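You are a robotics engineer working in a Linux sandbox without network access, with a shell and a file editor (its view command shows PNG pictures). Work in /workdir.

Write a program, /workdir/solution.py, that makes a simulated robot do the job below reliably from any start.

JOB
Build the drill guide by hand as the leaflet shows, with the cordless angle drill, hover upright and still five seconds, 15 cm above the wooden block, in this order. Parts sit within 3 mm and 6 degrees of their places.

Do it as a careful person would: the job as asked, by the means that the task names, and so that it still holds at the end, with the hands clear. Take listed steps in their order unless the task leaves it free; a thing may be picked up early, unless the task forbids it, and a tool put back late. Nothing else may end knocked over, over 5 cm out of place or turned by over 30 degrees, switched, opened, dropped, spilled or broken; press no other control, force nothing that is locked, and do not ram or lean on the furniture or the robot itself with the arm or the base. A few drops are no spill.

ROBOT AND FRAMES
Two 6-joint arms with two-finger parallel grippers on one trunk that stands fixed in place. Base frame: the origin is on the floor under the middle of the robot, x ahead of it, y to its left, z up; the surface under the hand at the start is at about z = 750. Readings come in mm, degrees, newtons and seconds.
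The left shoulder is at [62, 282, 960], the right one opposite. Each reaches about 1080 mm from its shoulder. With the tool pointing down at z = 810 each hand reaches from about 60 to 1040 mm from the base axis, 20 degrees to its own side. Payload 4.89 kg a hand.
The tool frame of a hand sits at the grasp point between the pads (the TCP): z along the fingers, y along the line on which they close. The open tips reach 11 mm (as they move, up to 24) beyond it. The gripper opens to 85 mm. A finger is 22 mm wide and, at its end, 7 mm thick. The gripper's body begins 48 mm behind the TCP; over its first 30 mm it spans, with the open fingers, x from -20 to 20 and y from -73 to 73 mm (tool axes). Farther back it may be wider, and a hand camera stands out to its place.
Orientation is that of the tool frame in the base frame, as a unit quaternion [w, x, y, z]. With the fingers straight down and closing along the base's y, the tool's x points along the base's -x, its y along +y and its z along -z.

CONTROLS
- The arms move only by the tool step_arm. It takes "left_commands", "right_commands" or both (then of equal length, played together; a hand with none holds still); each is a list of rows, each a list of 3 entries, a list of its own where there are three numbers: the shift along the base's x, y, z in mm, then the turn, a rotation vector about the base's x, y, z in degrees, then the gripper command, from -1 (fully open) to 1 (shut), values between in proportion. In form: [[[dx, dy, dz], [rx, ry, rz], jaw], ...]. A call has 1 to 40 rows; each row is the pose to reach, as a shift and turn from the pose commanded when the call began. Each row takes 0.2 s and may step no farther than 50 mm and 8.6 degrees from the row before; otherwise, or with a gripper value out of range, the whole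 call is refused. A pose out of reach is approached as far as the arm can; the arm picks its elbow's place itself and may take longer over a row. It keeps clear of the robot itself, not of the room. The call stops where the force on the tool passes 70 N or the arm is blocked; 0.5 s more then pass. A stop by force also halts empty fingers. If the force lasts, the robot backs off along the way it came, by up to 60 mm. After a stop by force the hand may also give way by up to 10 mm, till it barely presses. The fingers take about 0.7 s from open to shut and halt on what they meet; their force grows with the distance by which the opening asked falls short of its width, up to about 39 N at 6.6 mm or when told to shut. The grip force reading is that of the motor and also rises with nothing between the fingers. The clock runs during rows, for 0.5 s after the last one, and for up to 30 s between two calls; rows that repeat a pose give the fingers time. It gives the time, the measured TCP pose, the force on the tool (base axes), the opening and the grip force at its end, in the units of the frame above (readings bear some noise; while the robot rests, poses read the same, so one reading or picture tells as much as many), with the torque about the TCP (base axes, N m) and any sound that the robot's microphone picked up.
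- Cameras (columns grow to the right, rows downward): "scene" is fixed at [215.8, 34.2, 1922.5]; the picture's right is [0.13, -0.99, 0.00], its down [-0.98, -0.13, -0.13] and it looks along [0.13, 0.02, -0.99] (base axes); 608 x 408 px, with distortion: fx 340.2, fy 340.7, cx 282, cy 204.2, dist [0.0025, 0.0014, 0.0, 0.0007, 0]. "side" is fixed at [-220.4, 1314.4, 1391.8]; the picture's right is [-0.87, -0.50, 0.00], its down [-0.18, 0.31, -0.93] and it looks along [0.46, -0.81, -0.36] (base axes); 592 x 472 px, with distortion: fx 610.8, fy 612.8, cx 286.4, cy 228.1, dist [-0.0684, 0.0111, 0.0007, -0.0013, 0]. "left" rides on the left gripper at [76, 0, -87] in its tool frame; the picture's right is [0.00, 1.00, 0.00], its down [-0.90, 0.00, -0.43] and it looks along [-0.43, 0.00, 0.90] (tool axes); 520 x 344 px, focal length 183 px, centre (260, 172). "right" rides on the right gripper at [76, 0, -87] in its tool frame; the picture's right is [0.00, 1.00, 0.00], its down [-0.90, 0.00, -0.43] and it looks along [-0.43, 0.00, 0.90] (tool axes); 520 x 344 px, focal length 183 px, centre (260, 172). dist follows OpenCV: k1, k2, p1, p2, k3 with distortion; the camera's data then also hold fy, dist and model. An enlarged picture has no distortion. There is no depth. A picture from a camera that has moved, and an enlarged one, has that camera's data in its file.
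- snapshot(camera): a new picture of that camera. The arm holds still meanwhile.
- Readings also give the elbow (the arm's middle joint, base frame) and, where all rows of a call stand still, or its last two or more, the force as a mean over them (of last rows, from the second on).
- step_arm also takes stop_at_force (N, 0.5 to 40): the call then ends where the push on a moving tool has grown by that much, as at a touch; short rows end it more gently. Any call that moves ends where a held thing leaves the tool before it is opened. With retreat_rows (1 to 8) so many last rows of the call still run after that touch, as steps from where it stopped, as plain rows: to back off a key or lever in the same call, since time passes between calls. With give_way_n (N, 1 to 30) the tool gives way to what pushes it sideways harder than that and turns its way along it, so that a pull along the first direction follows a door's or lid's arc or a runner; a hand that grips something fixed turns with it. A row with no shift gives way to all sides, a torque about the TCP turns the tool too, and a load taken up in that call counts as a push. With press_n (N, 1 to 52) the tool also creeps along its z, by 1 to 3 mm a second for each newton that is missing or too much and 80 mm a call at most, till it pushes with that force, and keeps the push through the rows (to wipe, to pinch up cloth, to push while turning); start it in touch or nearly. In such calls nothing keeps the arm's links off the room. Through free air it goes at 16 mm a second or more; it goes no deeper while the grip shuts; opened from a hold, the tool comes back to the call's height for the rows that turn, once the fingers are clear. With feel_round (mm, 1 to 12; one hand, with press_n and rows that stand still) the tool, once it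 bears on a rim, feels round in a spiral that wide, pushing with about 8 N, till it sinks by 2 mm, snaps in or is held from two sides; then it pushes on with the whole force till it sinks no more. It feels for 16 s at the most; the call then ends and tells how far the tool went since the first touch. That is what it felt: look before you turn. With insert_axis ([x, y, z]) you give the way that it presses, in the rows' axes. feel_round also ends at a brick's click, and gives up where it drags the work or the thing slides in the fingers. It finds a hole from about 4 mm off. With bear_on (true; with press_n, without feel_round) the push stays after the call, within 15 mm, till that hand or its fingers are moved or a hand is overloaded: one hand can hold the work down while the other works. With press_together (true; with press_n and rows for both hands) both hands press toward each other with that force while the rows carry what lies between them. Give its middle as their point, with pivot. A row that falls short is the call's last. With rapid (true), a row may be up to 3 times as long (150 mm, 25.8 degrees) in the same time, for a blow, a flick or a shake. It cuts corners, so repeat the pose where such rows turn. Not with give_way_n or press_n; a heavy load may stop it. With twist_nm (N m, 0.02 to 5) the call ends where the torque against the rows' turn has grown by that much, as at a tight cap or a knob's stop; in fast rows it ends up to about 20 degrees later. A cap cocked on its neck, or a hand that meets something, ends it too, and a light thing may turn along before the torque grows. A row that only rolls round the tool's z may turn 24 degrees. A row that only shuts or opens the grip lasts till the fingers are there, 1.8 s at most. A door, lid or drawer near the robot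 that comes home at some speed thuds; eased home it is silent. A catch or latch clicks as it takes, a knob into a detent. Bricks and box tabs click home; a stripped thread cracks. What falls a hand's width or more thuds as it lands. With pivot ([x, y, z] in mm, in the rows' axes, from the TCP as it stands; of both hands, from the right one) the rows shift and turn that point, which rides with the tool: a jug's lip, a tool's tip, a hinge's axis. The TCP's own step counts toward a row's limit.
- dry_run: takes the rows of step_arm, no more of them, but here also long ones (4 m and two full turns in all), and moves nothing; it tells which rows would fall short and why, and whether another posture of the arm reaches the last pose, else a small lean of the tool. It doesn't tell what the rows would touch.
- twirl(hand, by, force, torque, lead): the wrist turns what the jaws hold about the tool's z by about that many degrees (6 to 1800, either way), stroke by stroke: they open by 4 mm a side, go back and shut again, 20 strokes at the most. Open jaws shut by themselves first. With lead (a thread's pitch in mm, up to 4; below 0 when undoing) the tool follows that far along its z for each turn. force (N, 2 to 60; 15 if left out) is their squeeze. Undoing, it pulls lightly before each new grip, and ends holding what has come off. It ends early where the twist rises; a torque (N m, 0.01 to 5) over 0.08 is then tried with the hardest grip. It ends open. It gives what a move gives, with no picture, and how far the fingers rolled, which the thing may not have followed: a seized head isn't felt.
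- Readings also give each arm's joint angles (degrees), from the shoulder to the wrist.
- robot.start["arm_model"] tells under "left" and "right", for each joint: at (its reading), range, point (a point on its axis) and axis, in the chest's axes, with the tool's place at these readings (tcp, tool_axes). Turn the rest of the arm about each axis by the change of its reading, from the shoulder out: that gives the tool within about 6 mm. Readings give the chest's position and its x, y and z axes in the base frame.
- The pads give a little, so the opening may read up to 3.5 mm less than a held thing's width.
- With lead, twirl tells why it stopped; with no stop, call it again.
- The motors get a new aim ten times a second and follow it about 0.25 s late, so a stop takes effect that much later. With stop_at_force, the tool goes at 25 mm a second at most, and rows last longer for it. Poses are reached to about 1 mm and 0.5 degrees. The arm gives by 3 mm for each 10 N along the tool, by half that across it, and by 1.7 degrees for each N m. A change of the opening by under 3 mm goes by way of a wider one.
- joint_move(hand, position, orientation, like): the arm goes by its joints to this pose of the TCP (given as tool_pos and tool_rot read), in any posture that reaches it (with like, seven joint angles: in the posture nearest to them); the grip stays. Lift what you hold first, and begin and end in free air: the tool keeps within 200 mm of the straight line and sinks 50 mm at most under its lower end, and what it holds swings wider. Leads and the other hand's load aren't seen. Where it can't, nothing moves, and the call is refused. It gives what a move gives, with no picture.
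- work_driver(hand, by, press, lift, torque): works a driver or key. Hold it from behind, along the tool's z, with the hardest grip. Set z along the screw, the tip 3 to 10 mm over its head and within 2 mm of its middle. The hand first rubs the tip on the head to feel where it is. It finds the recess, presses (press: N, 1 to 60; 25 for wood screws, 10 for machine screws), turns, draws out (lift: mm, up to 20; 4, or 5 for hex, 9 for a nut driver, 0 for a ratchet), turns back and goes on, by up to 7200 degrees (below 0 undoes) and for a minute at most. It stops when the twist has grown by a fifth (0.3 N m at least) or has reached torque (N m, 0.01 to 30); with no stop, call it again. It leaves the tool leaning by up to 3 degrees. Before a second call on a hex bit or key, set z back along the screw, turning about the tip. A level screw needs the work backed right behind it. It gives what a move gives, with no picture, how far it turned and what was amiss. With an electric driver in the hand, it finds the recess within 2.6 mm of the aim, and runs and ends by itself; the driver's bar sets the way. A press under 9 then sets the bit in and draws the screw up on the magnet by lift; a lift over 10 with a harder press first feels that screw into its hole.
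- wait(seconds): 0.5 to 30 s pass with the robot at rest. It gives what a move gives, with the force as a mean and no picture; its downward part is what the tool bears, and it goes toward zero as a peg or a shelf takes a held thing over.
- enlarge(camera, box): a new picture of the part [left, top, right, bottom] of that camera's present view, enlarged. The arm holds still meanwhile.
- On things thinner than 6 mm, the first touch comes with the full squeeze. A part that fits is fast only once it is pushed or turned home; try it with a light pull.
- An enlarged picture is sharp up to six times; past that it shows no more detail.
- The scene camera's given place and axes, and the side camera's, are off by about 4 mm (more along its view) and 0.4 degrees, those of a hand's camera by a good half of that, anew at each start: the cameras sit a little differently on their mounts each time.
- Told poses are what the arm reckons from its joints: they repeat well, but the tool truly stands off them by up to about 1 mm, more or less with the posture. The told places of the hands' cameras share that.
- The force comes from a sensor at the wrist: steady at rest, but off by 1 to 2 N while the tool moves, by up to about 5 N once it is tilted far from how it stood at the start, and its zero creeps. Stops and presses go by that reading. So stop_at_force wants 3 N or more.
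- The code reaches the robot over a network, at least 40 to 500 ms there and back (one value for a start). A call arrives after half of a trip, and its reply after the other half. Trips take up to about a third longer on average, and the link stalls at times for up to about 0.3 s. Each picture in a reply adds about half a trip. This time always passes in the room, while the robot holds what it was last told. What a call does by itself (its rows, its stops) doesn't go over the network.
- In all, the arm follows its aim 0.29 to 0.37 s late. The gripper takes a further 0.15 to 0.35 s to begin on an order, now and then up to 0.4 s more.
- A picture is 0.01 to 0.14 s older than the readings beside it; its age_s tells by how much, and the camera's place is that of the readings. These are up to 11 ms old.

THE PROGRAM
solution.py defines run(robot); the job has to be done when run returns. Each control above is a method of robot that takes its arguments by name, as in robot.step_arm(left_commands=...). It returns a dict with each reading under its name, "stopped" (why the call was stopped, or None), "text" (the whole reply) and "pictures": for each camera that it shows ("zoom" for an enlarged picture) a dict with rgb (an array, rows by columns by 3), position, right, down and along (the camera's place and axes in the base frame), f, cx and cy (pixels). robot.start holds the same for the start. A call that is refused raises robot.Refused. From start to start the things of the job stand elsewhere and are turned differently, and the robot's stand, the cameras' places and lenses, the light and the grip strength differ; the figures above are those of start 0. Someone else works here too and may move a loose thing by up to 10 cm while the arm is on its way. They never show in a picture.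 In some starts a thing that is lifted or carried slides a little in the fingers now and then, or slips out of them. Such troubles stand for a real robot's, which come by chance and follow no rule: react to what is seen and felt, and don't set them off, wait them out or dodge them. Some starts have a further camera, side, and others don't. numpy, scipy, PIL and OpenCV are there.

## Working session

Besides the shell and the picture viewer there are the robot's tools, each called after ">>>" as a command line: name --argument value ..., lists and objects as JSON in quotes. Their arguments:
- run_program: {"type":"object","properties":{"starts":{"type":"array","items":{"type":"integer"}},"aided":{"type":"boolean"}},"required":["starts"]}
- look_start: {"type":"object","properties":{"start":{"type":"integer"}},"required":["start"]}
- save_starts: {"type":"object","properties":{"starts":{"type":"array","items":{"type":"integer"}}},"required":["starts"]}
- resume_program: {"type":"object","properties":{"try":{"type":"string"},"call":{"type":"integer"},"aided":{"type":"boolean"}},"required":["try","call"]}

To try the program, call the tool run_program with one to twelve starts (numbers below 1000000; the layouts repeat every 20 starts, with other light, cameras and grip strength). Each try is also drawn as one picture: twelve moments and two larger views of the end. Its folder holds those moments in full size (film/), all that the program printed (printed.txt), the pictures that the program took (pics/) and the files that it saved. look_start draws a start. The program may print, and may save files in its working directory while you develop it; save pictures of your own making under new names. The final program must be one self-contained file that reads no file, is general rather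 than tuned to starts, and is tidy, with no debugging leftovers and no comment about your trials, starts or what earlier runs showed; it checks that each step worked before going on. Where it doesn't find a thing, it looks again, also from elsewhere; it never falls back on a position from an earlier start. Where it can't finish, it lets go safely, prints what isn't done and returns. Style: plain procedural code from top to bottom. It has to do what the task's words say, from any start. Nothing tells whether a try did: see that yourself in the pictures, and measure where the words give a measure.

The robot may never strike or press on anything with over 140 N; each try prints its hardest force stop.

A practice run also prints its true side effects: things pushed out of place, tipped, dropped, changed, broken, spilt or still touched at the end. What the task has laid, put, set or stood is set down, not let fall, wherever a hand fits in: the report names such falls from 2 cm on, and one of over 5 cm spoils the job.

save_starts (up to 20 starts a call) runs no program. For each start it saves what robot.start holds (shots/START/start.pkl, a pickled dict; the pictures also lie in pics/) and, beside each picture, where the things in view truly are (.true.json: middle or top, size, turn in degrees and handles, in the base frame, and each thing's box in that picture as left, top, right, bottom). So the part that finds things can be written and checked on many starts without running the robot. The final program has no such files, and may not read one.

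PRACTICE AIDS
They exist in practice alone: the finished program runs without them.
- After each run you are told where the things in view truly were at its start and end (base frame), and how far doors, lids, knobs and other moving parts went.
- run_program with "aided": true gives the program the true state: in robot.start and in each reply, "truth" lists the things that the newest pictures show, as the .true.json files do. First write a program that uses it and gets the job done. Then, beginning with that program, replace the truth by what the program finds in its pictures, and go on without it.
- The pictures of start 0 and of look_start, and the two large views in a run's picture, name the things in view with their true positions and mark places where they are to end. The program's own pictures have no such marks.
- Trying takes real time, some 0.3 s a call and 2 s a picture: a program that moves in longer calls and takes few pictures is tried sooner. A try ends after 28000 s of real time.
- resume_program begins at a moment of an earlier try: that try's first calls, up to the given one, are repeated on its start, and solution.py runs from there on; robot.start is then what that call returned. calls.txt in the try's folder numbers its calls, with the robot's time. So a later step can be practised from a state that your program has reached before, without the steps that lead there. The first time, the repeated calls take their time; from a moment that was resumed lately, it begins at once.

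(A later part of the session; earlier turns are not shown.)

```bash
    share = np.linspace(0, 1, 8)[:, None, None]
    gap = np.min([distance_to(solids, a + share * (b - a)).min(0) - radius for a, b, radius in limbs], axis=0) - 12
    cost[free] += np.where(gap < 0, np.inf, 2 * np.exp(-np.abs(gap) / 15))
    return cost


def load_points(job):
    held = job["held"]
    return None if held is None else carry(held["grip"], skin(SHAPES[held["kind"]]["solids"], 15))


def route_poses(arm, start, goal, stops, step):
    """Poses along straight legs via the stops. The wrist turns joint by joint: with two stops, between them."""
    ends = solve_arm(arm, np.array([start, goal]))[0]
    places = np.array([start[:3, 3], *stops, goal[:3, 3]])
    turned = [[0, 1], [0, 0.5, 1], [0, 0, 1, 1]][len(stops)]
    rows = np.maximum(np.linalg.norm(np.diff(places, axis=0), axis=1) / step, 0.01)
    axes = Rotation.from_matrix([tool_axes(arm, angles) for angles in np.linspace(*ends, 21)])
    sweep = 20 * np.degrees((axes[1:] * axes[:-1].inv()).magnitude().max())
    marks = np.r_[0, np.cumsum(np.maximum(rows, np.diff(turned) * sweep / 7.5))]
    return np.array([pose_of([np.interp(mark, marks, column) for column in places.T],
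                             tool_axes(arm, ends[0] + np.interp(mark, marks, turned) * (ends[1] - ends[0])))
                     for mark in marks[-1] * eased(marks[-1], 0, 1)])


def find_route(job, hand, goal, step):
    """The shortest of a family of ways to the goal that keeps well clear of everything, or None."""
    start, solids, load = job["aim"][hand], others(job), load_points(job)
    a, b = start[:3, 3], goal[:3, 3]
    home = np.r_[job["arm"][hand]["foot"][:2] * (1, 0.6) + (380, 0), 0]
    routes = [[]]
    for height in job["sheet"] + np.array([150, 220, 300, 400, 480, 560]):
        over_a, over_b = np.r_[a[:2], max(height, a[2])], np.r_[b[:2], max(height, b[2])]
        routes += [[over_a, over_b], [(over_a + over_b) / 4 + (home + height * UP) / 2], [home + height * UP],
                   [over_a, home + height * UP], [home + height * UP, over_b]]
    lengths = [np.linalg.norm(np.diff([a, *stops, b], axis=0), axis=1).sum() / 300 for stops in routes]
    at_ends = crowding(job, hand, np.array([start, goal]), solids, load=load)
    best, lowest = None, np.inf
    for i in np.argsort(lengths):
        if lengths[i] >= lowest - 0.2:
            break
        poses = route_poses(job["arm"][hand], start, goal, routes[i], 20.0)
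        cost = crowding(job, hand, poses, solids, load=load)
        from_start, from_goal = (np.linalg.norm(poses[:, :3, 3] - end, axis=1) for end in (a, b))
        if np.isinf(at_ends[0]):
            cost[from_start < 30] = 0
        excused = np.minimum(at_ends, 8) @ np.exp(-np.array([from_start, from_goal]) / 40)
        total = lengths[i] + 2 * max((cost - excused).max(), 0)
        if total < lowest:
            best, lowest = routes[i], total
    return None if best is None else route_poses(job["arm"][hand], start, goal, best, step)


def travel(job, hand, goal):
    """Go to a pose round the known things. Returns whether the tool got there."""
    poses = find_route(job, hand, goal, 42.0 if job["held"] is None else 28.0)
    if poses is None: say(job, "   NO ROUTE", job["aim"][hand][:3, 3], goal[:3, 3])  #DEV
    return poses is not None and play_poses(job, hand, poses) is None


def upright_tool(place, yaw=0.0):
    return pose_of(place, turn((0, 0, yaw)) @ turn((0, 180, 0)))


def park(job, hand):
    goal = upright_tool((400, -SIDE[hand] * 500, job["sheet"] + 480))
    return gap_between(tool_pose(job, hand), goal)[0] < 20 or travel(job, hand, goal)


def view_poses(job, hand, points, screens, distances):
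    """Tool poses whose camera sees these points, the directions they are seen from, and a cost for each."""
    mount, target = job["lens"][hand]["mount"], points.mean(0)
    leans = [np.eye(3)] + [turn(turn((0, 0, way)) @ (lean, 0, 0)) for lean in (20, 38) for way in range(0, 360, 45)]
    carries_bar = job["held"] is not None and job["held"]["kind"] == "bar"
    sights = [(-0.55, -0.3, 1), (0.55, -0.3, 1)] if carries_bar else [(0, -0.3, 1)]
    poses, cost = [], []
    for lean, yaw, distance, sight in itertools.product(leans, range(0, 360, 30), distances, sights):
        axes = lean @ upright_tool(target, yaw)[:3, :3]
        poses.append(pose_of(target - axes @ carry(mount, distance * unit(sight)), axes))
        cost.append(1.5 * np.log(distance / distances[0]))
    poses, (fingers, links, _) = np.array(poses), hand_solids(opening(job, hand))
    in_hand = [] if job["held"] is None else placed(SHAPES[job["held"]["kind"]]["solids"], job["held"]["grip"])
    eyes, in_tool = carry(poses, mount[:3, 3]), carry(np.linalg.inv(poses), points)
    pixels = project(dict(job["lens"][hand], pose=mount), in_tool)
    unseen = hidden(screens, points, eyes[:, None]) | hidden(fingers + links + in_hand, in_tool, mount[:3, 3])
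    unseen |= ((pixels < 0) | (pixels > job["lens"][hand]["size"])).any(-1)
    cost = np.array(cost) + 12 * unseen.mean(1) + 4 * crowding(job, hand, poses, others(job), load=load_points(job))
    return poses, unit(eyes - target), cost


def joint_travel(job, hand, poses):
    angles = solve_arm(job["arm"][hand], np.concatenate([poses, [job["aim"][hand]]]))[0]
    return np.abs(angles[:-1] - angles[-1]).max(1)


def go_to_best(job, hand, poses, cost):
    """Travel to the cheapest of these poses that has a clear way to it. Returns its index, or None."""
    for i in np.argsort(cost)[:5]:
        if np.isfinite(cost[i]) and travel(job, hand, poses[i]):
            return i
    return None


def angle_to(directions, direction):
    return np.degrees(np.arccos(np.clip(directions @ direction, -1, 1)))


E
cat > src/h_grip.py <<'E'
# ---------------------------------------------------------------- choosing a grip

def grip_pose(tip_place, axes, width):
    return pose_of(np.asarray(tip_place) - fingertip(width) * axes[:, 2], axes)


def turned_part_grips(shape, lying):
    """Grips on the thick part: tool pose in the part's frame, width held, gap a side before closing, cost."""
    grips, along = [], np.linspace(shape["seat"], shape["head"], 25)
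    spins = (0, 180) if lying else range(0, 360, 15)
    pitches = range(-90, 91, 15) if lying else (0, -15, 15, -30, 30, -45, 45, -65, 65)
    for spin, pitch, low, past in itertools.product(spins, pitches, (2.5, -3) if lying else (2.5,),
                                                    (6, 7.5, 9) if lying else (11,)):
        sine, cosine = np.sin(np.radians(pitch)), np.cos(np.radians(pitch))
        tip = (-np.sign(pitch) * (past - 11 * cosine), 0, shape["seat"] + low + 11 * abs(sine))
        tool = grip_pose(tip, turn((0, 180 + pitch, 0)), shape["width"])
        on_pad = carry(np.linalg.inv(tool), along[:, None] * UP)
        held = np.ptp(along) * np.mean((np.abs(on_pad[:, 0]) < 11) & (on_pad[:, 2] < fingertip(shape["width"])))
        cost = abs(pitch) / 30 + 0.3 * max(10 - held, 0) + 0.8 * (low < 0)
        if held > 4:
            grips += [(flat_pose(0, 0, 0, spin) @ tool, shape["width"], gap, cost + extra) for gap, extra in ((8, 0), (4, 1))]
    return grips


def bar_grips():
    grips = []
    for along, spin, pitch, roll, depth in itertools.product((0, -19, 19, -38, 38), (0, 180), (0, -20, 20),
                                                             (0, -8, 8), (12, 9.5, 7, 5)):
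        axes = turn((roll, 0, 0)) @ turn((0, 0, spin)) @ turn((0, 180 + pitch, 0))
        tool = grip_pose((along, 0, 7 - depth), axes, 36)
        cost = abs(along) / 25 + abs(pitch) / 15 + abs(roll) / 6 + (12 - depth) ** 2 / 14
        grips += [(tool, 36.0, gap, cost + extra) for gap, extra in ((7, 0), (3, 1))]
    return grips


def drill_grips():
    """Grips round the handle, well below the trigger: from behind or from either side."""
    grips = []
    for (spin, width), dip, flip in itertools.product(((0, 34.0), (90, 44.0), (-90, 44.0)), (0, 10, 20, 30), (0, 180)):
        axes = turn((0, 0, spin)) @ turn((0, 90 + dip, 0)) @ turn((0, 0, flip))
        tool = grip_pose(HANDLE[:3, 3] + 128 * UP + 19 * axes[:, 2], axes, width)
        grips.append((tool, width, 16, 1.0 * (spin != 0) + dip / 60))
    return grips


def grips_for(thing):
    if thing["kind"] == "drill":
        return drill_grips()
    if thing["kind"] == "bar":
        return bar_grips()
    return turned_part_grips(SHAPES[thing["kind"]], lean_of(thing["pose"]) > 45)


def spins_of(kind):
    """The turns about the vertical that leave a thing as good as the same."""
    return [flat_pose(0, 0, 0, spin) for spin in range(0, 360, 180 if kind == "bar" else 15)]


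def cost_of_arriving(job, hand, thing, tools, width):
    """The cost of letting go at each of these tool poses, come to from above and left along the fingers."""
    solids = others(job, thing)
    return (crowding(job, hand, tools, solids, width + 2 * RELEASE_GAP)
            + 0.3 * crowding(job, hand, pose_of(50 * UP) @ tools, solids, width)
            + 0.3 * crowding(job, hand, tools @ pose_of(-STAND_OFF * UP), solids, width + 2 * RELEASE_GAP))


def short_of_seat(thing, grip):
    """How far above its seat a part must be let go, if the pads reach below its shoulder."""
    shape = SHAPES[thing["kind"]]
    if "seat" not in shape:
        return 0.0
    pads = carry(np.linalg.inv(grip), corners(hand_solids(shape["width"])[0]))
    return max(shape["seat"] + 1.2 - pads[:, 2].min(), 0.0)


def choose_grip(job, hand, thing, goal):
    """The best grip with which this hand can both take the thing and bring it to the goal, or None."""
    tools, widths, gaps, cost = (np.array(column) for column in zip(*grips_for(thing)))
    solids = others(job) if thing["kind"] == "drill" else others(job, thing)
    for width, gap in set(zip(widths, gaps)):
        for share, back, up in ((1, 0, 0), (0.2, STAND_OFF / 3, 0), (0.3, STAND_OFF, 0), (0.3, 0, 40)):
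            group = (widths == width) & (gaps == gap) & np.isfinite(cost)
            poses = pose_of(up * UP) @ thing["pose"] @ tools[group] @ pose_of(-back * UP)
            cost[group] += share * crowding(job, hand, poses, others(job, thing) if up else solids, width + 2 * gap * (up == 0))
        group = (widths == width) & (gaps == gap) & np.isfinite(cost)
        cost[group] += 0.2 * crowding(job, hand, thing["pose"] @ tools[group], others(job, thing), width)
    best = None
    for i in np.argsort(cost)[:40]:
        if np.isinf(cost[i]) or (best is not None and cost[i] + 0.7 * best["arrival"] > best["cost"]):
            break
        raised = shifted(goal, short_of_seat(thing, np.linalg.inv(tools[i])) * UP)
        ends = np.array([raised @ spin @ tools[i] for spin in spins_of(thing["kind"])])
        arrival = cost_of_arriving(job, hand, thing, ends, widths[i]).min()
        if cost[i] + arrival < (np.inf if best is None else best["cost"]):
            best = {"tool": tools[i], "width": widths[i], "gap": gaps[i], "cost": cost[i] + arrival, "arrival": arrival}
    return best


def choose_hand(job, things, goal):
    """Which of these things to take, and with which hand. The hand already at work is preferred."""
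    options = []
    for thing, hand in itertools.product(things, HANDS):
        grip = choose_grip(dict(job, alone=True), hand, thing, goal)
        say(job, "   option", thing["kind"], thing["pose"][:3, 3], hand, grip and round(grip["cost"], 2))  #DEV
        if grip is not None:
            options.append((grip["cost"] + 1.0 * (hand != job["hand"]) + 1.5 * thing["misses"].count(hand), thing, hand))
    require(options, "no hand can get at the " + things[0]["kind"])
    return min(options, key=lambda option: option[0])[1:]


E
python3 - <<'E'
s=open('/workdir/src/f_plan.py').read()
s=s.replace('''    return [box((-2000, 2000), (-2000, 2000), (0, job["levels"].get(hand, job["sheet"]))),
            rod(100, -300, 30, tool_pose(job, other))] + job.get("fence", [])''','''    fixed = [box((-2000, 2000), (-2000, 2000), (0, job["sheet"]))] + job.get("fence", [])
    return fixed if job.get("alone") else fixed + [rod(100, -300, 30, tool_pose(job, other))]''')
open('/workdir/src/f_plan.py','w').write(s)
s=open('/workdir/src/a_head.py').read()
s=s.replace('FULL_OPENING = 85.0\n','''FULL_OPENING = 85.0
STAND_OFF = 55.0  # how far back along the fingers an approach begins
RELEASE_GAP = 5.0  # how far each finger opens to let go


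def require(condition, complaint):
    if not condition:
        raise RuntimeError(complaint)
''')
open('/workdir/src/a_head.py','w').write(s)
E
cat > src/i_measure.py <<'E'
# ---------------------------------------------------------------- measuring from close by

def hole_pixels(view, block):
    """The middles of the block's two holes in a view, or None where they aren't both clear."""
    single, pixels = dict(BLOCK_HOLES, holes=[(0, 0, 0, 6)]), []
    for *centre, _ in BLOCK_HOLES["holes"]:
        guess = slide_to_edges(single, block @ pose_of(centre), [view], 12)[0]
        pose, score = fit(single, guess, [view], (3, 3, 0.01, 0.01, 0.01, 0.01), 1.5, slack=0.001)
        if score < 0.6:
            return None
        pixels.append(project(view, pose[:3, 3]))
    return np.array(pixels)


def calibrate(job, hand):
    """Find how the hand's camera truly sits, by viewing the block's holes from many sides."""
    block, holes = the(job, "block"), np.array(BLOCK_HOLES["holes"])[:, :3]
    area = carry(block["pose"], corners([box((-100, 100), (-22, 22), (0, 1))]))
    poses, _, cost = view_poses(job, hand, area, others(job, block), (210, 280, 380))
    roll = solve_arm(job["arm"][hand], poses)[0][:, 5]
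    cost[np.abs(roll) > 125] = np.inf
    chosen, turns = [int(np.argmin(cost + np.abs(roll) / 100))], Rotation.from_matrix(poses[:, :3, :3])
    while len(chosen) < 7:
        novelty = np.min([np.degrees((turns * turns[i].inv()).magnitude()) / 2 + angle_to(poses[:, :3, 2], poses[i, :3, 2])
                          for i in chosen], axis=0)
        chosen.append(int(np.argmin(cost - novelty / 25)))
    sightings = []
    for i in sorted(chosen, key=lambda i: roll[i]):
        if travel(job, hand, poses[i]):
            view = look(job, hand, area)
            sightings.append((view, hole_pixels(view, block["pose"])))
    sightings = [(view, pixels) for view, pixels in sightings if pixels is not None]
    require(len(sightings) >= 5, "the block's holes aren't where they were seen")

    def misses(x):
        fix, points = pose_of(x[:3], turn(x[3:6])), carry(flat_pose(*x[6:]), holes)
        each = [(project(dict(view, pose=view["told"] @ fix), points) - pixels) / view["f"] * 250 for view, pixels in sightings]
        return np.r_[np.ravel(each), 0.1 * x[:3] / 3, 0.1 * x[3:6] / 0.3]

    result = least_squares(misses, np.r_[np.zeros(6), block["pose"][:3, 3], yaw_of(block["pose"])])
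    say(job, "cal", hand, len(sightings), result.x, np.abs(result.fun).max().round(2), result.fun.std().round(2))  #DEV
    require(np.abs(result.fun).max() < 0.9, "the views of the block's holes disagree")
    job["lens"][hand]["fix"] = pose_of(result.x[:3], turn(result.x[3:6]))
    job["levels"][hand] = result.x[8] - BLOCK_HEIGHT
    set_level(job, job["levels"][hand])
    block["pose"] = flat_pose(*result.x[6:])


def set_level(job, level):
    """Take the work top to be at this height, with all that stands on it."""
    for thing in job["things"]:
        thing["pose"] = shifted(thing["pose"], (level - job["sheet"]) * UP)
    job["sheet"] = level


def use_hand(job, hand):
    require(park(job, HANDS[1 - HANDS.index(hand)]), "the other hand can't get out of the way")
    job["hand"] = hand
    set_level(job, job["levels"].get(hand, job["sheet"]))


def close_views(job, hand, points, screens, count, distances, slant):
    """Pictures of these points from different sides, about slant degrees off the vertical."""
    poses, directions, cost = view_poses(job, hand, points, screens, distances)
    cost += (np.abs(angle_to(directions, UP) - slant) / 15) ** 2
    views = []
    for _ in range(count):
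        i = go_to_best(job, hand, poses, cost + joint_travel(job, hand, poses) / 90)
        require(i is not None, "there is no clear way to look from close by")
        views.append(look(job, hand, points))
        cost += 4 * np.clip(1 - angle_to(directions, directions[i]) / 45, 0, 1)
    return views


def measure_loose(job, hand, thing):
    """Pin down a loose thing's pose from two close views."""
    shape, screens = SHAPES[thing["kind"]], others(job, thing)
    distances = {"bar": (220, 280, 380), "drill": (380, 450, 520)}.get(thing["kind"], (170, 230, 320, 430))
    points = corners(solids_of(thing), 6)
    points[:, 2] = np.maximum(points[:, 2], corners(solids_of(thing))[:, 2].min() + 1)
    job["tag"] = "loose " + thing["kind"]  #DEV
    views = close_views(job, hand, points, screens, 2, distances, 30)
    pose, score = refine(job, thing["kind"], thing["pose"], views, screens, 8)
    say(job, "loose", thing["kind"], brief(pose), round(score, 2), "was", brief(thing["pose"]))  #DEV
    require(score > least_score(thing["kind"]), "the %s isn't where it was seen" % thing["kind"])
    thing["pose"] = pose


def fitted_parts(job, kind=None):
    return [thing for thing in job["things"] if "slot" in thing and kind in (None, thing["kind"])]


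def move_block(job, pose):
    """The block is at this pose, with what has been built on it."""
    block = the(job, "block")
    for thing in fitted_parts(job):
        thing["pose"] = pose @ np.linalg.inv(block["pose"]) @ thing["pose"]
    block["pose"] = pose


def seat_pose(job, kind, slot):
    """Where a part belongs. The slot counts hole pitches from the middle of the guide."""
    block = the(job, "block")["pose"]
    if kind == "post":
        return block @ pose_of((slot * PITCH, 0, -SHAPES["post"]["seat"]))
    if kind == "bar":
        a, b = (post["pose"][:2, 3] for post in sorted(fitted_parts(job, "post"), key=lambda post: post["slot"]))
        return flat_pose(*(a + b) / 2, block[2, 3] + 27, np.degrees(np.arctan2(*(b - a)[::-1])))
    bar = fitted_parts(job, "bar")[0]["pose"]
    along = np.sign(bar[:3, 0] @ block[:3, 0]) * slot * PITCH
    return flat_pose(*carry(bar, (along, 0, 7))[:2], block[2, 3] + 34 - SHAPES[kind]["seat"], yaw_of(block))


def fit_on_block(job, thing, views, search):
    """Fit the block's open holes, or a part that sits on it, holding it level at its height."""
    shape = BLOCK_HOLES if thing["kind"] == "block" else SHAPES[thing["kind"]]
    held = [] if job["held"] is None else placed(SHAPES[job["held"]["kind"]]["solids"], views[-1]["tool"] @ job["held"]["grip"])
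    screens = others(job, thing) + held
    guess = slide_to_edges(shape, thing["pose"], views, search, screens)[0]
    return fit(shape, guess, views, (2, 2, 0.15, 0.15, 0.15, 1), 2, screens=screens, slack=0.1)


def measure_seat(job, hand, kind):
    """Look again at what the part in the hand goes into or onto."""
    bearers = [the(job, "block")] if kind == "post" else fitted_parts(job, "post" if kind == "bar" else "bar")
    height = {"post": 1, "bar": 22}.get(kind, 35)
    points = carry(the(job, "block")["pose"], skin([box((-98, 98), (-20, 20), (height, height + 24 * (kind == "bar") + 1))], 25))
    job["tag"] = "seat " + kind  #DEV
    views = close_views(job, hand, points, others(job, *fitted_parts(job)), 1, (200, 250, 330, 420), 25 if kind == "bar" else 15)
    for thing in bearers:
        pose, score = fit_on_block(job, thing, views, 6)
        say(job, "seat", thing["kind"], brief(pose), round(score, 2), "was", brief(thing["pose"]))  #DEV
        require(score > least_score(thing["kind"]), "the %s isn't where it was" % thing["kind"])
        if thing["kind"] == "block":
            move_block(job, pose)
        thing["pose"] = pose


def measure_held(job, hand):
    """See how the part sits between the pads now; it may have slid or swung."""
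    thing = job["held"]
    shape, tool = SHAPES[thing["kind"]], tool_pose(job, hand)
    job["tag"] = "held " + thing["kind"]  #DEV
    view = look(job, hand, corners(placed(shape["solids"], tool @ thing["grip"]), 5))
    tool = view["told"] @ np.linalg.inv(job["lens"][hand]["mount"])
    kept, kept_score = fit(shape, tool @ thing["grip"], [view], (0.5, 0.7, 0.4, 0.7, 1.5, 0.7), 2, tool, slack=0.01)
    free, free_score = fit(shape, tool @ thing["grip"], [view], (4, 0.7, 4, 0.7, 8, 0.7), 4, tool, slack=0.01)
    say(job, "held", thing["kind"], "kept", delta(tool, kept, thing["grip"]), round(kept_score, 2), "free", delta(tool, free, thing["grip"]), round(free_score, 2))  #DEV
    pose, score = (free, free_score) if free_score > kept_score + 0.05 else (kept, kept_score)
    thing["grip"] = np.linalg.inv(tool) @ pose


E
cat > src/g_find.py <<'E'
# ---------------------------------------------------------------- finding the things

def agreement(view, blur):
    """Doubled edge directions of about unit length on clear edges, spread over blur pixels."""
    key = ("agreement", round(blur, 1))
    if key not in view:
        field = cv2.GaussianBlur(edge_field(view), (0, 0), 1.0)
        view[key] = cv2.GaussianBlur(field[..., 1:3] / (field[..., :1] + 1.5), (0, 0), key[1])
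    return view[key]


def slide_to_edges(shape, pose, views, reach, screens=(), step=1.0, plane=np.eye(3)[:2]):
    """The best shift of a pose within a plane, by how well its outline lies along edges; and that measure."""
    steps = np.arange(-reach, reach + step / 2, step)
    shifts = np.array(list(itertools.product(steps, steps))) @ plane
    merit = np.zeros(len(shifts))
    for view in views:
        samples = outline(shape, pose, view, screens)
        if len(samples) >= 8:
            samples = samples[::1 + len(samples) // 200]
            _, normals, weight = edge_normals(view, pose, samples)
            points = carry(pose, samples[:, :3])
            scale = view["f"] / np.linalg.norm(points.mean(0) - view["pose"][:3, 3])
            field = sample(agreement(view, max(round(0.4 * step * scale), 0.5)), project(view, points + shifts[:, None]))
            merit += (field * doubled(normals)).sum(-1) @ weight / weight.sum() / len(views)
    return shifted(pose, shifts[merit.argmax()]), merit.max()


def least_score(kind):
    return {"post": 0.25, "drill": 0.0}.get(kind, 0.4)


def level_axis(pose):
    """The same pose of a turned part, spun so that its y axis is level."""
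    axis = pose[:3, 2]
    y = unit(np.cross(UP, axis)) if lean_of(pose) > 20 else unit(np.cross(axis, (1, 0, 0)))
    return pose_of(pose[:3, 3], np.array([np.cross(y, axis), y, axis]).T)


def refine(job, kind, pose, views, screens, reach):
    shape = SHAPES[kind]
    if kind == "drill":
        return pose, 1
    guess = slide_to_edges(shape, pose, views, reach, screens)[0]
    if kind == "bar":
        return fit(shape, guess, views, (4, 4, 4, 6, 3, 3), 4, screens=screens)
    if lean_of(pose) < 20:
        return fit(shape, guess, views, (3, 3, 0.5, 0.1, 0.1, 0.01), 2.5, screens=screens)
    pose, score = fit(shape, guess, views, (1, 3, 3, 6, 6, 0.01), 3, guess @ pose_of(shape["seat"] * UP), screens)
    return level_axis(pose), score


def overview(job):
    views = []
    for hand in HANDS:
        job["tag"] = "survey"
        for x, y in ((330, 230), (620, 160)):
            tool = upright_tool((x, -SIDE[hand] * y, 1290))
            tool[:3, :3] = turn((SIDE[hand] * 8, (x - 480) / 12, 0)) @ tool[:3, :3]
            require(travel(job, hand, tool), "no way")
            views.append(look(job, hand, corners([box((210, 900), (-420, 380), (762, 763))])))
            for a, b in itertools.product((380, 720), (-200, 160)):
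                look(job, hand, corners([box((a - 150, a + 150), (b - 190, b + 190), (762, 763))]))
        park(job, hand)
    return views


def survey(job):
    if not job["things"]:
        overview(job)
    T = {}
    for cam in ("scene", "left", "right"):
        for t in job["robot"].snapshot(camera=cam)["truth"]:
            T[(t["name"], tuple(t["centre"]))] = t
    job["all_truth"] = list(T.values())
    job.setdefault("first_truth", job["all_truth"])
    things = from_truth(T.values())
    if job["things"]:
        old = the(job, "block")
        move_block(job, [t for t in things if t["kind"] == "block"][0]["pose"])
        things = [t for t in things if t["kind"] != "block" and not any(np.linalg.norm(t["pose"][:3, 3] - f["pose"][:3, 3]) < 8 for f in fitted_parts(job))] + [old] + fitted_parts(job)
    job["things"] = things
    for t in things: say(job, "  thing", t["kind"], brief(t["pose"]))


E
cat > src/j_job.py <<'E'
# ---------------------------------------------------------------- the steps of the job

def still_held(job, hand):
    return abs(opening(job, hand) - job["held"]["width"]) < 5


def take(job, hand, thing, goal):
    """Grip a measured thing and lift it clear."""
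    grip = choose_grip(job, hand, thing, goal)
    require(grip is not None, "there is no room to grip the " + thing["kind"])
    tool = thing["pose"] @ grip["tool"]
    say(job, "take", thing["kind"], hand, "tool z", tool[:3, 2], "in part", grip["tool"][:3, 3], grip["tool"][:3, 2], "gap", grip["gap"], "cost", round(grip["cost"], 2))  #DEV
    set_fingers(job, hand, grip["width"] + 2 * grip["gap"])
    require(travel(job, hand, tool @ pose_of(-STAND_OFF * UP)), "there is no clear way to the " + thing["kind"])
    job["tag"] = "pre " + thing["kind"]  #DEV
    view = look(job, hand, corners(solids_of(thing), 6))
    if thing["kind"] != "drill":
        pose, score = fit(SHAPES[thing["kind"]], thing["pose"], [view], (0.5, 0.5, 0.5, 0.3, 0.3, 0.3), 2, screens=others(job, thing), slack=0.2)
        say(job, "pre", brief(pose), round(score, 2))  #DEV
        require(score > 0.7 * least_score(thing["kind"]), "the %s has been moved" % thing["kind"])
    if move_straight(job, hand, tool, 8, stop_at_force=8):
        back_off(job, hand)
        require(False, "the fingers met something on the way to the " + thing["kind"])
    width = set_fingers(job, hand, *np.arange(grip["width"] + 2 * grip["gap"] - 4, grip["width"] - 9, -4), 0)
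    say(job, "   width", width, job["now"][hand + "_gripper_force"], job["now"][hand + "_force"])  #DEV
    if abs(width + 1.5 - grip["width"]) > (7 if thing["kind"] == "drill" else 4):
        set_fingers(job, hand, grip["width"] + 2 * grip["gap"])
        back_off(job, hand)
        require(False, "the fingers missed the " + thing["kind"])
    thing.update(grip=np.linalg.inv(tool_pose(job, hand)) @ thing["pose"], width=width)
    job["held"] = thing
    if thing["kind"] != "drill": measure_held(job, hand)  #DEV
    move_straight(job, hand, shifted(job["aim"][hand], 45 * UP), 10)
    require(still_held(job, hand), "the %s slipped out" % thing["kind"])


def back_off(job, hand):
    move_straight(job, hand, job["aim"][hand] @ pose_of(-STAND_OFF * UP), 14)


def let_go(job, hand):
    thing = job["held"]
    thing["pose"] = tool_pose(job, hand) @ thing["grip"]
    gap = 16 if thing["kind"] == "drill" else RELEASE_GAP
    set_fingers(job, hand, thing["width"] - 2, thing["width"] + 4, thing["width"] + 1.5 + 2 * gap)
    job["held"] = None
    back_off(job, hand)


def tool_for(job, hand, goal, near=None):
    """The tool pose that has the held thing at the goal, or at a turn of it that is as good."""
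    thing = job["held"]
    tools = np.array([goal @ spin @ np.linalg.inv(thing["grip"]) for spin in spins_of(thing["kind"])])
    if near is not None:
        return min(tools, key=lambda tool: gap_between(tool, near)[1])
    raised = pose_of(short_of_seat(thing, thing["grip"]) * UP) @ tools
    cost = cost_of_arriving(job, hand, thing, raised, thing["width"]) + joint_travel(job, hand, tools) / 200
    require(np.isfinite(cost.min()), "the %s can't be brought to its place in this grip" % thing["kind"])
    return tools[cost.argmin()]


def insert(job, hand, thing, slot):
    kind = thing["kind"]
    depth = 24.0 if kind == "bar" else SHAPES[kind]["seat"]
    measure_held(job, hand)
    measure_seat(job, hand, kind)
    seat = seat_pose(job, kind, slot)
    tool = tool_for(job, hand, seat)
    require(travel(job, hand, shifted(tool, (depth + 22) * UP)), "there is no clear way to the guide")
    for attempt in range(4):
        require(still_held(job, hand), "the %s slipped out" % kind)
        measure_held(job, hand)
        tool = tool_for(job, hand, seat, tool)
        move_straight(job, hand, shifted(tool, (depth + 4) * UP), 8)
        say(job, "   above: miss", tool_pose(job, hand)[:3, 3] - tool[:3, 3] - (depth + 4) * UP, job["now"][hand + "_force"])  #DEV
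        short = short_of_seat(thing, thing["grip"])
        move_straight(job, hand, shifted(tool, (short - 1.0) * UP), 4, stop_at_force=12)
        rest = tool_pose(job, hand)[2, 3] - tool[2, 3] - short
        say(job, "   in: miss", tool_pose(job, hand)[:3, 3] - tool[:3, 3], "short", round(short, 1), job["now"][hand + "_force"])  #DEV
        if rest < 2.5:
            break
        move_straight(job, hand, shifted(job["aim"][hand], (depth + 15 - rest) * UP), 6)
    else:
        require(False, "the %s doesn't go in" % kind)
    let_go(job, hand)
    thing.update(pose=seat, slot=slot)


def fit_part(job, kind, slot):
    loose = [thing for thing in job["things"] if thing["kind"] == kind and "slot" not in thing]
    require(loose, "no loose %s was found" % kind)
    thing, hand = choose_hand(job, loose, seat_pose(job, kind, slot))
    use_hand(job, hand)
    measure_loose(job, hand, thing)
    take(job, hand, thing, seat_pose(job, kind, slot))
    insert(job, hand, thing, slot)


def hover_pose(job):
    middle = carry(the(job, "block")["pose"], BLOCK_BODY[0][0][:3, 3])
    return flat_pose(*middle[:2], job["sheet"] + BLOCK_HEIGHT + HOVER_HEIGHT, yaw_of(the(job, "drill")["pose"]))


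def hover_drill(job):
    drill, hand = choose_hand(job, [the(job, "drill")], hover_pose(job))
    use_hand(job, hand)
    measure_loose(job, hand, drill)
    take(job, hand, drill, hover_pose(job))
    lifted = job["aim"][hand]
    say(job, "   force", job["now"][hand + "_force"], job["now"][hand + "_torque"], tool_pose(job, hand)[:3, 3] - (drill["pose"] @ np.linalg.inv(drill["grip"]))[:3, 3])  #DEV
    tool = tool_for(job, hand, hover_pose(job))
    require(travel(job, hand, tool), "no way")
    say(job, "   hover", tool_pose(job, hand)[:3, 3] - tool[:3, 3], job["now"][hand + "_force"], opening(job, hand))  #DEV
    show_truth(job, ("drill", "battery", "block"))  #DEV
    note(job, job["robot"].wait(seconds=7))
    show_truth(job, ("angle drill", "battery"))  #DEV
    job["tag"] = "hover"  #DEV
    look(job, hand, corners(placed(SHAPES["drill"]["solids"], hover_pose(job))))  #DEV
    require(travel(job, hand, lifted), "no way")
    move_straight(job, hand, shifted(lifted, -52 * UP), 4, stop_at_force=10)
    let_go(job, hand)


def run(robot):
    job = new_job(robot)
    try:
        survey(job)
        for hand in HANDS[::-1]:
            use_hand(job, hand)
            job["tag"] = "cal"  #DEV
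            calibrate(job, hand)
        for kind, slot in (("post", 2), ("post", -2), ("bar", 0), ("black bushing", 0), ("gold bushing", 1), ("gold bushing", -1)):
            for attempt in range(3):
                try:
                    fit_part(job, kind, slot)
                    break
                except RuntimeError as trouble:
                    say(job, "TROUBLE", trouble)
                    show_truth(job, ("post", "guide bar", "bushing", "block"))
                    if job["held"] is not None:
                        if still_held(job, job["hand"]): raise
                        job["held"] = None
                    park(job, job["hand"])
                    survey(job)
        hover_drill(job)
        park(job, job["hand"])
    except RuntimeError as trouble:
        print("Not done:", trouble)
    finally:  #DEV
        save_log(job)  #DEV
E
cat > src/z_dev.py <<'E'


import pickle, copy, time  #DEV
np.set_printoptions(suppress=True, precision=2, linewidth=200)
def say(job, *a):
    job.setdefault("lines", job["now"].setdefault("lines", [])).append("%5.0f #%d " % (job["now"].get("time", 0), len(job["log"]) - 1) + " ".join(str(x) for x in a))
def brief(p):
    return "(%.1f %.1f %.1f y%.1f l%.1f)" % (*p[:3, 3], yaw_of(p) if lean_of(p) < 60 else np.degrees(np.arctan2(p[1, 2], p[0, 2])), lean_of(p))
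def delta(tool, pose, grip):
    g = np.linalg.inv(tool) @ pose
    return np.r_[g[:3, 3] - grip[:3, 3], turn_vector(g[:3, :3] @ grip[:3, :3].T)].round(1)
def log_view(job, view):
    job["log"].append(dict(view, tag=job.get("tag"), things=copy.deepcopy(job["things"]), held=copy.deepcopy(job["held"]), truth=job.get("truth"), sheet=job["sheet"], opening=opening(job, view["hand"])))
def show_truth(job, names):
    T = {}
    for cam in ("scene", "left", "right"):
        for t in job["robot"].snapshot(camera=cam).get("truth") or []:
            T[(t["name"], tuple(t["centre"]))] = t
    for t in T.values():
        if any(n in t["name"] for n in names) and "leaflet" not in t["name"]: say(job, "      true", t["name"], t["centre"], t.get("yaw"), t.get("tilt"), t.get("foot_top_z"), t.get("now", ""))
def save_log(job):
    open("log.txt", "w").write("\n".join(job["now"].get("lines", [])) + "\n")
    pickle.dump({k: job.get(k) for k in ("log", "lens", "arm", "first_truth", "things", "levels")}, open("log.pkl", "wb"))
def from_truth(T):
    out = []
    for t in T:
        n, c = t["name"], np.array(t["centre"], float)
        kind = {"guide post": "post", "black drill bushing": "black bushing", "gold drill bushing": "gold bushing", "guide bar": "bar", "wooden block": "block", "guide parts board": "board", "cordless angle drill": "drill"}.get(n)
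        if kind is None: continue
        if kind == "block": p = flat_pose(c[0], c[1], 851, t["yaw"] - 90) @ pose_of((18.3, 11, 0))
        elif kind == "board": p = flat_pose(c[0], c[1], 762, t["yaw"])
        elif kind == "drill": p = flat_pose(c[0], c[1], 762, t["yaw"]) @ pose_of((2.5, 0, 0))
        elif kind == "bar": p = flat_pose(*c, t["yaw"])
        else: p = pose_of(c) @ pose_of((0, 0, -SHAPES[kind]["length"] / 2))
        out.append({"kind": kind, "pose": p, "misses": [], "t": t})
    return out
E
cat > build.sh <<'E'
#!/bin/bash
# ./build.sh -> dev build with logging ; ./build.sh final -> strips #DEV lines
cd /workdir
if [ "$1" = final ]; then cat src/[a-y]_*.py | grep -v '#DEV' > solution.py; else cat src/*.py > solution.py; fi
python3 -c "import solution" && wc -l solution.py
E
chmod +x build.sh; ./build.sh; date
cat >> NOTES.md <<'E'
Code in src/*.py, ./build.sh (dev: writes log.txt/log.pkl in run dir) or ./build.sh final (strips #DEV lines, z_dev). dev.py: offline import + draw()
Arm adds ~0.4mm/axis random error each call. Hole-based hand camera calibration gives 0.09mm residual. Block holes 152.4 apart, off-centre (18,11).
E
```

```text
1210 solution.py
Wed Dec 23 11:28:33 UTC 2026
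```

>>> run_program --starts '[10]' --aided true

```text
start 10: the program ran to its end; ended at 507 s after 193 calls; force stops 0; side effects: none; picture: runs/006_start10/film.png
truly, at the start (base frame, mm): guide post middle [511.0, -110.0, 799.0], turned 16.0 degrees; guide post middle [627.0, 114.0, 799.0], turned 153.0 degrees; guide bar middle [350.0, -60.0, 785.0], turned -90.0 degrees; gold drill bushing middle [518.0, 114.0, 779.0], turned 69.0 degrees; black drill bushing middle [602.0, 1.0, 779.0], turned -133.0 degrees; gold drill bushing middle [511.0, 33.0, 779.0], turned -79.0 degrees; cordless angle drill middle [728.0, 12.0, 956.0], turned -65.0 degrees; wooden block middle [556.0, 208.0, 806.0], turned 90.0 degrees; gold drill bit middle [755.0, -45.0, 1074.0], turned -36.0 degrees; drill chuck middle [737.0, -6.0, 1074.0], turned to -0.0 degrees (shut 0.0, open 360.0); drill direction switch middle [725.0, 20.0, 974.0], slid to -0.0 (shut -5.0, open 5.0); drill trigger middle [730.0, 8.0, 941.0], slid to -0.0 (shut 0.0, open 7.0); bar clamp middle [424.0, 305.0, 681.0], turned 152.0 degrees; two amp-hour battery pack middle [729.0, 10.0, 798.0], turned -65.0 degrees; plywood sheet middle [582.0, -9.0, 756.0], turned 90.0 degrees; guide parts board middle [385.0, -60.0, 781.0], turned -90.0 degrees
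truly, at the end (base frame, mm): guide post middle [651.0, 219.0, 858.0], turned -15.0 degrees; guide post middle [499.0, 219.0, 858.0], turned 167.0 degrees; guide bar middle [576.0, 220.0, 878.0], turned 0.0 degrees; gold drill bushing middle [538.0, 220.0, 880.0], turned 25.0 degrees; black drill bushing middle [576.0, 221.0, 880.0], turned -147.0 degrees; gold drill bushing middle [614.0, 220.0, 880.0], turned -110.0 degrees; cordless angle drill middle [728.0, 12.0, 956.0], turned -65.0 degrees; wooden block middle [557.0, 207.0, 806.0], turned 90.0 degrees; drill trigger middle [730.0, 8.0, 941.0], slid to -0.0 (shut 0.0, open 7.0); drill direction switch middle [725.0, 20.0, 974.0], slid to 0.0 (shut -5.0, open 5.0); two amp-hour battery pack middle [729.0, 10.0, 798.0], turned -65.0 degrees; plywood sheet middle [582.0, -9.0, 756.0], turned 90.0 degrees; drill chuck middle [737.0, -6.0, 1074.0], turned to 0.0 degrees (shut 0.0, open 360.0); gold drill bit middle [755.0, -45.0, 1074.0], turned -37.0 degrees; guide parts board middle [385.0, -60.0, 781.0], turned -90.0 degrees; bar clamp middle [424.0, 305.0, 681.0], turned 152.0 degrees
truly, parts that move: drill chuck turns from 0 (shut) to 360 (open) degrees: -0 at the start, -0 to -0 on the way, 0 at the end; drill direction switch slides from -5 (shut) to 5 (open) mm: -0 at the start, -0 to -0 on the way, 0 at the end; drill trigger slides from 0 (shut) to 7 (open) mm: -0 at the start, -0 to -0 on the way, -0 at the end; sliding clamp jaw slides from 0 (shut) to 135 (open) mm: 41.7 at the start, 41.7 to 41.7 on the way, 41.7 at the end; clamp pump lever turns from 0 (shut) to 19 (open) degrees: -0 at the start, -0 to -0 on the way, -0 at the end
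Not done: the fingers missed the drill
```

```bash
cd /workdir; cat runs/006_start10/log.txt | cut -c1-200
```

```text
   36 #19   thing post (511.0 -110.0 762.0 y0.0 l0.0)
   36 #19   thing post (627.0 114.0 762.0 y0.0 l0.0)
   36 #19   thing bar (350.0 -60.0 785.0 y-90.0 l0.0)
   36 #19   thing gold bushing (518.0 114.0 761.5 y0.0 l0.0)
   36 #19   thing black bushing (602.0 1.0 761.5 y0.0 l0.0)
   36 #19   thing gold bushing (511.0 33.0 761.5 y0.0 l0.0)
   36 #19   thing drill (729.1 9.7 762.0 y-65.0 l0.0)
   36 #19   thing block (574.3 219.0 851.0 y0.0 l0.0)
   79 #26 cal left 7 [  1.    -1.63  -2.73   0.08  -0.16   0.18 575.5  219.36 849.12  -0.22] 0.29 0.13
  125 #33 cal right 6 [ -1.86  -0.37  -2.17  -0.15  -0.09   0.48 574.73 219.49 850.28  -0.25] 0.36 0.16
  125 #33    option post [ 511.   -110.    761.28] right 1.66
  125 #33    option post [ 511.   -110.    761.28] left 0.65
  125 #33    option post [627.   114.   761.28] right 2.12
  125 #33    option post [627.   114.   761.28] left 1.18
  148 #35 loose post (512.1 -110.1 760.5 y-0.0 l0.0) 0.51 was (511.0 -110.0 760.1 y0.0 l0.0)
  148 #35 take post left tool z [-0. -0. -1.] in part [-0.   -0.   56.59] [ 0.  0. -1.] gap 8 cost 0.65
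  156 #36 pre (512.2 -110.2 760.6 y-0.0 l0.0) 0.54
  165 #36    width 21.1 35.5 [-1.1, 1.0, -0.3]
  165 #37 held post kept [-1.4 -0.1 -0.2 -0.3 -1.  -0. ] 0.41 free [ 0.1 -0.2 -1.7 -0.4  0.   0. ] 0.51
  168 #38 held post kept [ 0.1  0.1 -0.  -0.2  0.1  0. ] 0.57 free [ 0.1  0.1 -0.4 -0.2 -0.3 -0. ] 0.58
  176 #39 seat block (575.6 219.3 849.1 y-0.2 l0.0) 0.91 was (574.7 219.5 849.1 y-0.2 l0.0)
  180 #40 held post kept [ 0.  0. -0. -0.  0.  0.] 0.51 free [ 0.1  0.  -0.   0.   0.1 -0. ] 0.51
  182 #40    above: miss [-0.23  0.3  -0.17] [-0.9, 0.6, -0.4]
  186 #40    in: miss [-0.33  0.2   1.73] short 0.2 [-1.7, 0.6, 4.9]
  192 #40    option post [627.   114.   760.12] right 1.24
  192 #40    option post [627.   114.   760.12] left 1.27
  200 #42 loose post (627.9 113.8 760.4 y-0.0 l0.0) 0.5 was (627.0 114.0 760.1 y0.0 l0.0)
  200 #42 take post left tool z [ 0.  0. -1.] in part [-0.   -0.   56.59] [ 0.  0. -1.] gap 8 cost 1.29
  208 #43 pre (628.0 114.0 760.6 y-0.0 l0.1) 0.49
  216 #43    width 22.1 36.0 [-0.6, 0.4, 0.2]
  216 #44 held post kept [-1.8 -0.2 -0.2 -0.6 -1.5  0. ] 0.35 free [-0.3 -0.2 -0.7 -0.6  1.3  0. ] 0.45
  219 #45 held post kept [ 0.1  0.1 -0.  -0.2  0.1  0. ] 0.5 free [ 0.1  0.1 -0.9 -0.2 -0.7  0. ] 0.52
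  225 #46 seat block (575.7 219.4 849.1 y-0.2 l0.0) 0.89 was (575.6 219.3 849.1 y-0.2 l0.0)
  229 #47 held post kept [-0.1  0.1 -0.  -0.1 -0.1  0. ] 0.53 free [-0.1  0.  -0.5 -0.1 -0.5  0. ] 0.56
  232 #47    above: miss [-0.36  0.5   0.6 ] [-0.2, 0.1, -0.4]
  236 #47    in: miss [-0.26  0.2   1.1 ] short 0.2 [-5.0, 2.5, 4.6]
  241 #47    option bar [350.   -60.   783.12] right 0.46
  241 #47    option bar [350.   -60.   783.12] left 0.09
  252 #49 loose bar (351.2 -60.4 784.5 y-90.2 l1.0) 0.65 was (350.0 -60.0 783.1 y-90.0 l0.0)
  252 #49 take bar left tool z [ 0.02  0.   -1.  ] in part [-0.    0.   17.99] [ 0.  0. -1.] gap 7 cost 0.09
  263 #50 pre (351.0 -60.1 784.4 y-90.2 l1.0) 0.87
  271 #50    width 36.0 37.2 [-0.3, 0.8, -0.2]
  271 #51 held bar kept [-0.8 -0.2  0.1  0.1 -0.5  0.4] 0.76 free [-0.8 -0.3  0.3  0.1 -0.3  0.4] 0.74
  274 #52 held bar kept [-0.1 -0.  -0.1  0.   0.4  0. ] 0.76 free [-0.2 -0.1 -0.7  0.   0.3  0.1] 0.83
  280 #53 seat post (653.4 219.3 819.1 y-0.2 l0.0) 0.52 was (651.9 219.1 819.1 y-0.2 l0.0)
  280 #53 seat post (500.3 219.8 819.2 y-0.2 l0.0) 0.5 was (499.5 219.7 819.2 y-0.2 l0.0)
  284 #54 held bar kept [ 0.  -0.  -0.   0.   0.4  0. ] 0.87 free [ 0.  -0.  -0.   0.   0.5  0. ] 0.87
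  287 #54    above: miss [-0.08 -0.05 -0.27] [-0.6, 0.6, -1.9]
  290 #54    in: miss [ 0.02 -0.05  1.93] short 0.0 [-1.2, 0.6, 3.6]
  296 #54    option black bushing [602.     1.   759.62] right 1.77
  296 #54    option black bushing [602.     1.   759.62] left 1.58
  307 #56 loose black bushing (603.0 0.8 760.4 y-0.0 l0.0) 0.72 was (602.0 1.0 759.6 y0.0 l0.0)
  307 #56 take black bushing left tool z [-0.  0. -1.] in part [ 0.    0.   48.47] [-0. -0. -1.] gap 8 cost 1.63
  315 #57 pre (602.8 0.7 760.8 y-0.0 l0.1) 0.94
  323 #57    width 24.0 36.4 [-0.1, 0.6, 0.2]
  323 #58 held black bushing kept [-2.6 -0.7 -0.6  0.2 -1.8  0. ] 0.72 free [-0.9 -0.7 -1.6  0.2  0.1  0. ] 0.84
  327 #59 held black bushing kept [ 0.1 -0.  -0.  -0.   0.1  0. ] 0.84 free [ 0.1  0.  -0.1 -0.   0.1  0. ] 0.85
  331 #60 seat bar (576.7 220.2 876.2 y-0.2 l0.0) 0.72 was (576.9 219.6 876.1 y-0.2 l0.0)
  334 #61 held black bushing kept [-0.   0.  -0.  -0.  -0.1  0. ] 0.78 free [ 0.1  0.  -0.1 -0.  -0.1  0. ] 0.79
  337 #61    above: miss [ 0.03 -0.19  0.07] [-1.0, 0.5, 0.4]
  341 #61    in: miss [-0.67 -0.29  1.97] short 0.5 [-6.5, 0.4, 8.1]
  347 #61    option gold bushing [518.   114.   759.62] right 1.98
  347 #61    option gold bushing [518.   114.   759.62] left 1.33
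  347 #61    option gold bushing [511.    33.   759.62] right 1.66
  347 #61    option gold bushing [511.    33.   759.62] left 0.98
  357 #63 loose gold bushing (511.8 33.0 760.5 y-0.0 l0.0) 0.85 was (511.0 33.0 759.6 y0.0 l0.0)
  357 #63 take gold bushing left tool z [ 0.  0. -1.] in part [-0.   -0.   48.65] [ 0.  0. -1.] gap 8 cost 0.98
  371 #64 pre (512.0 33.2 760.8 y-0.0 l0.1) 0.87
  379 #64    width 19.9 28.4 [-0.9, 0.9, -0.3]
  379 #65 held gold bushing kept [-1.4 -0.8 -0.4  0.3 -0.6  0. ] 0.76 free [-0.8 -0.7 -0.7  0.1  0.2 -0. ] 0.77
  383 #66 held gold bushing kept [ 0.3 -0.  -0.1 -0.   0.5 -0. ] 0.78 free [ 0.6  0.  -0.3 -0.1  0.9  0. ] 0.78
  389 #67 seat bar (576.7 219.8 876.2 y-0.1 l0.0) 0.67 was (576.7 220.2 876.2 y-0.2 l0.0)
  393 #68 held gold bushing kept [-0.  -0.  -0.1  0.  -0.1 -0. ] 0.77 free [ 0.2  0.  -0.4 -0.  -0.  -0. ] 0.77
  396 #68    above: miss [ 0.09 -0.11  0.04] [-0.1, 0.9, -0.9]
  400 #68    in: miss [0.29 0.19 0.84] short 0.1 [-0.9, 0.4, 4.1]
  406 #68    option gold bushing [518.   114.   759.62] right 1.37
  406 #68    option gold bushing [518.   114.   759.62] left 1.38
  415 #70 loose gold bushing (519.4 113.6 760.4 y0.0 l0.0) 0.85 was (518.0 114.0 759.6 y0.0 l0.0)
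  415 #70 take gold bushing left tool z [-0.  0. -1.] in part [-0.   -0.   48.65] [ 0.  0. -1.] gap 8 cost 1.36
  426 #71 pre (519.3 114.1 760.8 y0.0 l0.1) 0.83
  434 #71    width 19.7 34.0 [-0.5, 0.8, 0.1]
  434 #72 held gold bushing kept [-1.8  0.  -0.2  0.1 -1.7  0. ] 0.27 free [-1.4 -0.4 -1.2 -0.2  0.   0. ] 0.72
  437 #73 held gold bushing kept [ 0.2  0.1  0.  -0.2  0.2  0. ] 0.72 free [ 0.1  0.1  0.1 -0.2  0.3  0. ] 0.74
  443 #74 seat bar (576.8 220.5 876.2 y-0.2 l0.0) 0.58 was (576.7 219.8 876.2 y-0.1 l0.0)
  447 #75 held gold bushing kept [-0.1  0.  -0.  -0.1 -0.1  0. ] 0.74 free [-0.1  0.  -0.1 -0.1 -0.2  0. ] 0.74
  450 #75    above: miss [ 0.02 -0.46  0.36] [-0.6, 0.3, -0.7]
  454 #75    in: miss [-0.08 -0.06  1.46] short 0.1 [-1.0, 0.8, 5.2]
  459 #75    option drill [729.06   9.73 760.12] right 2.22
  459 #75    option drill [729.06   9.73 760.12] left 3.54
  478 #77 loose drill (729.1 9.7 761.3 y-65.0 l0.0) 1 was (729.1 9.7 761.3 y-65.0 l0.0)
  478 #77 take drill right tool z [ 0.85  0.4  -0.34] in part [-22.    -2.79 129.02] [ 0.    0.94 -0.34] gap 16 cost 2.22
  501 #78    width 50.9 36.3 [2.3, -4.2, -3.8]
```

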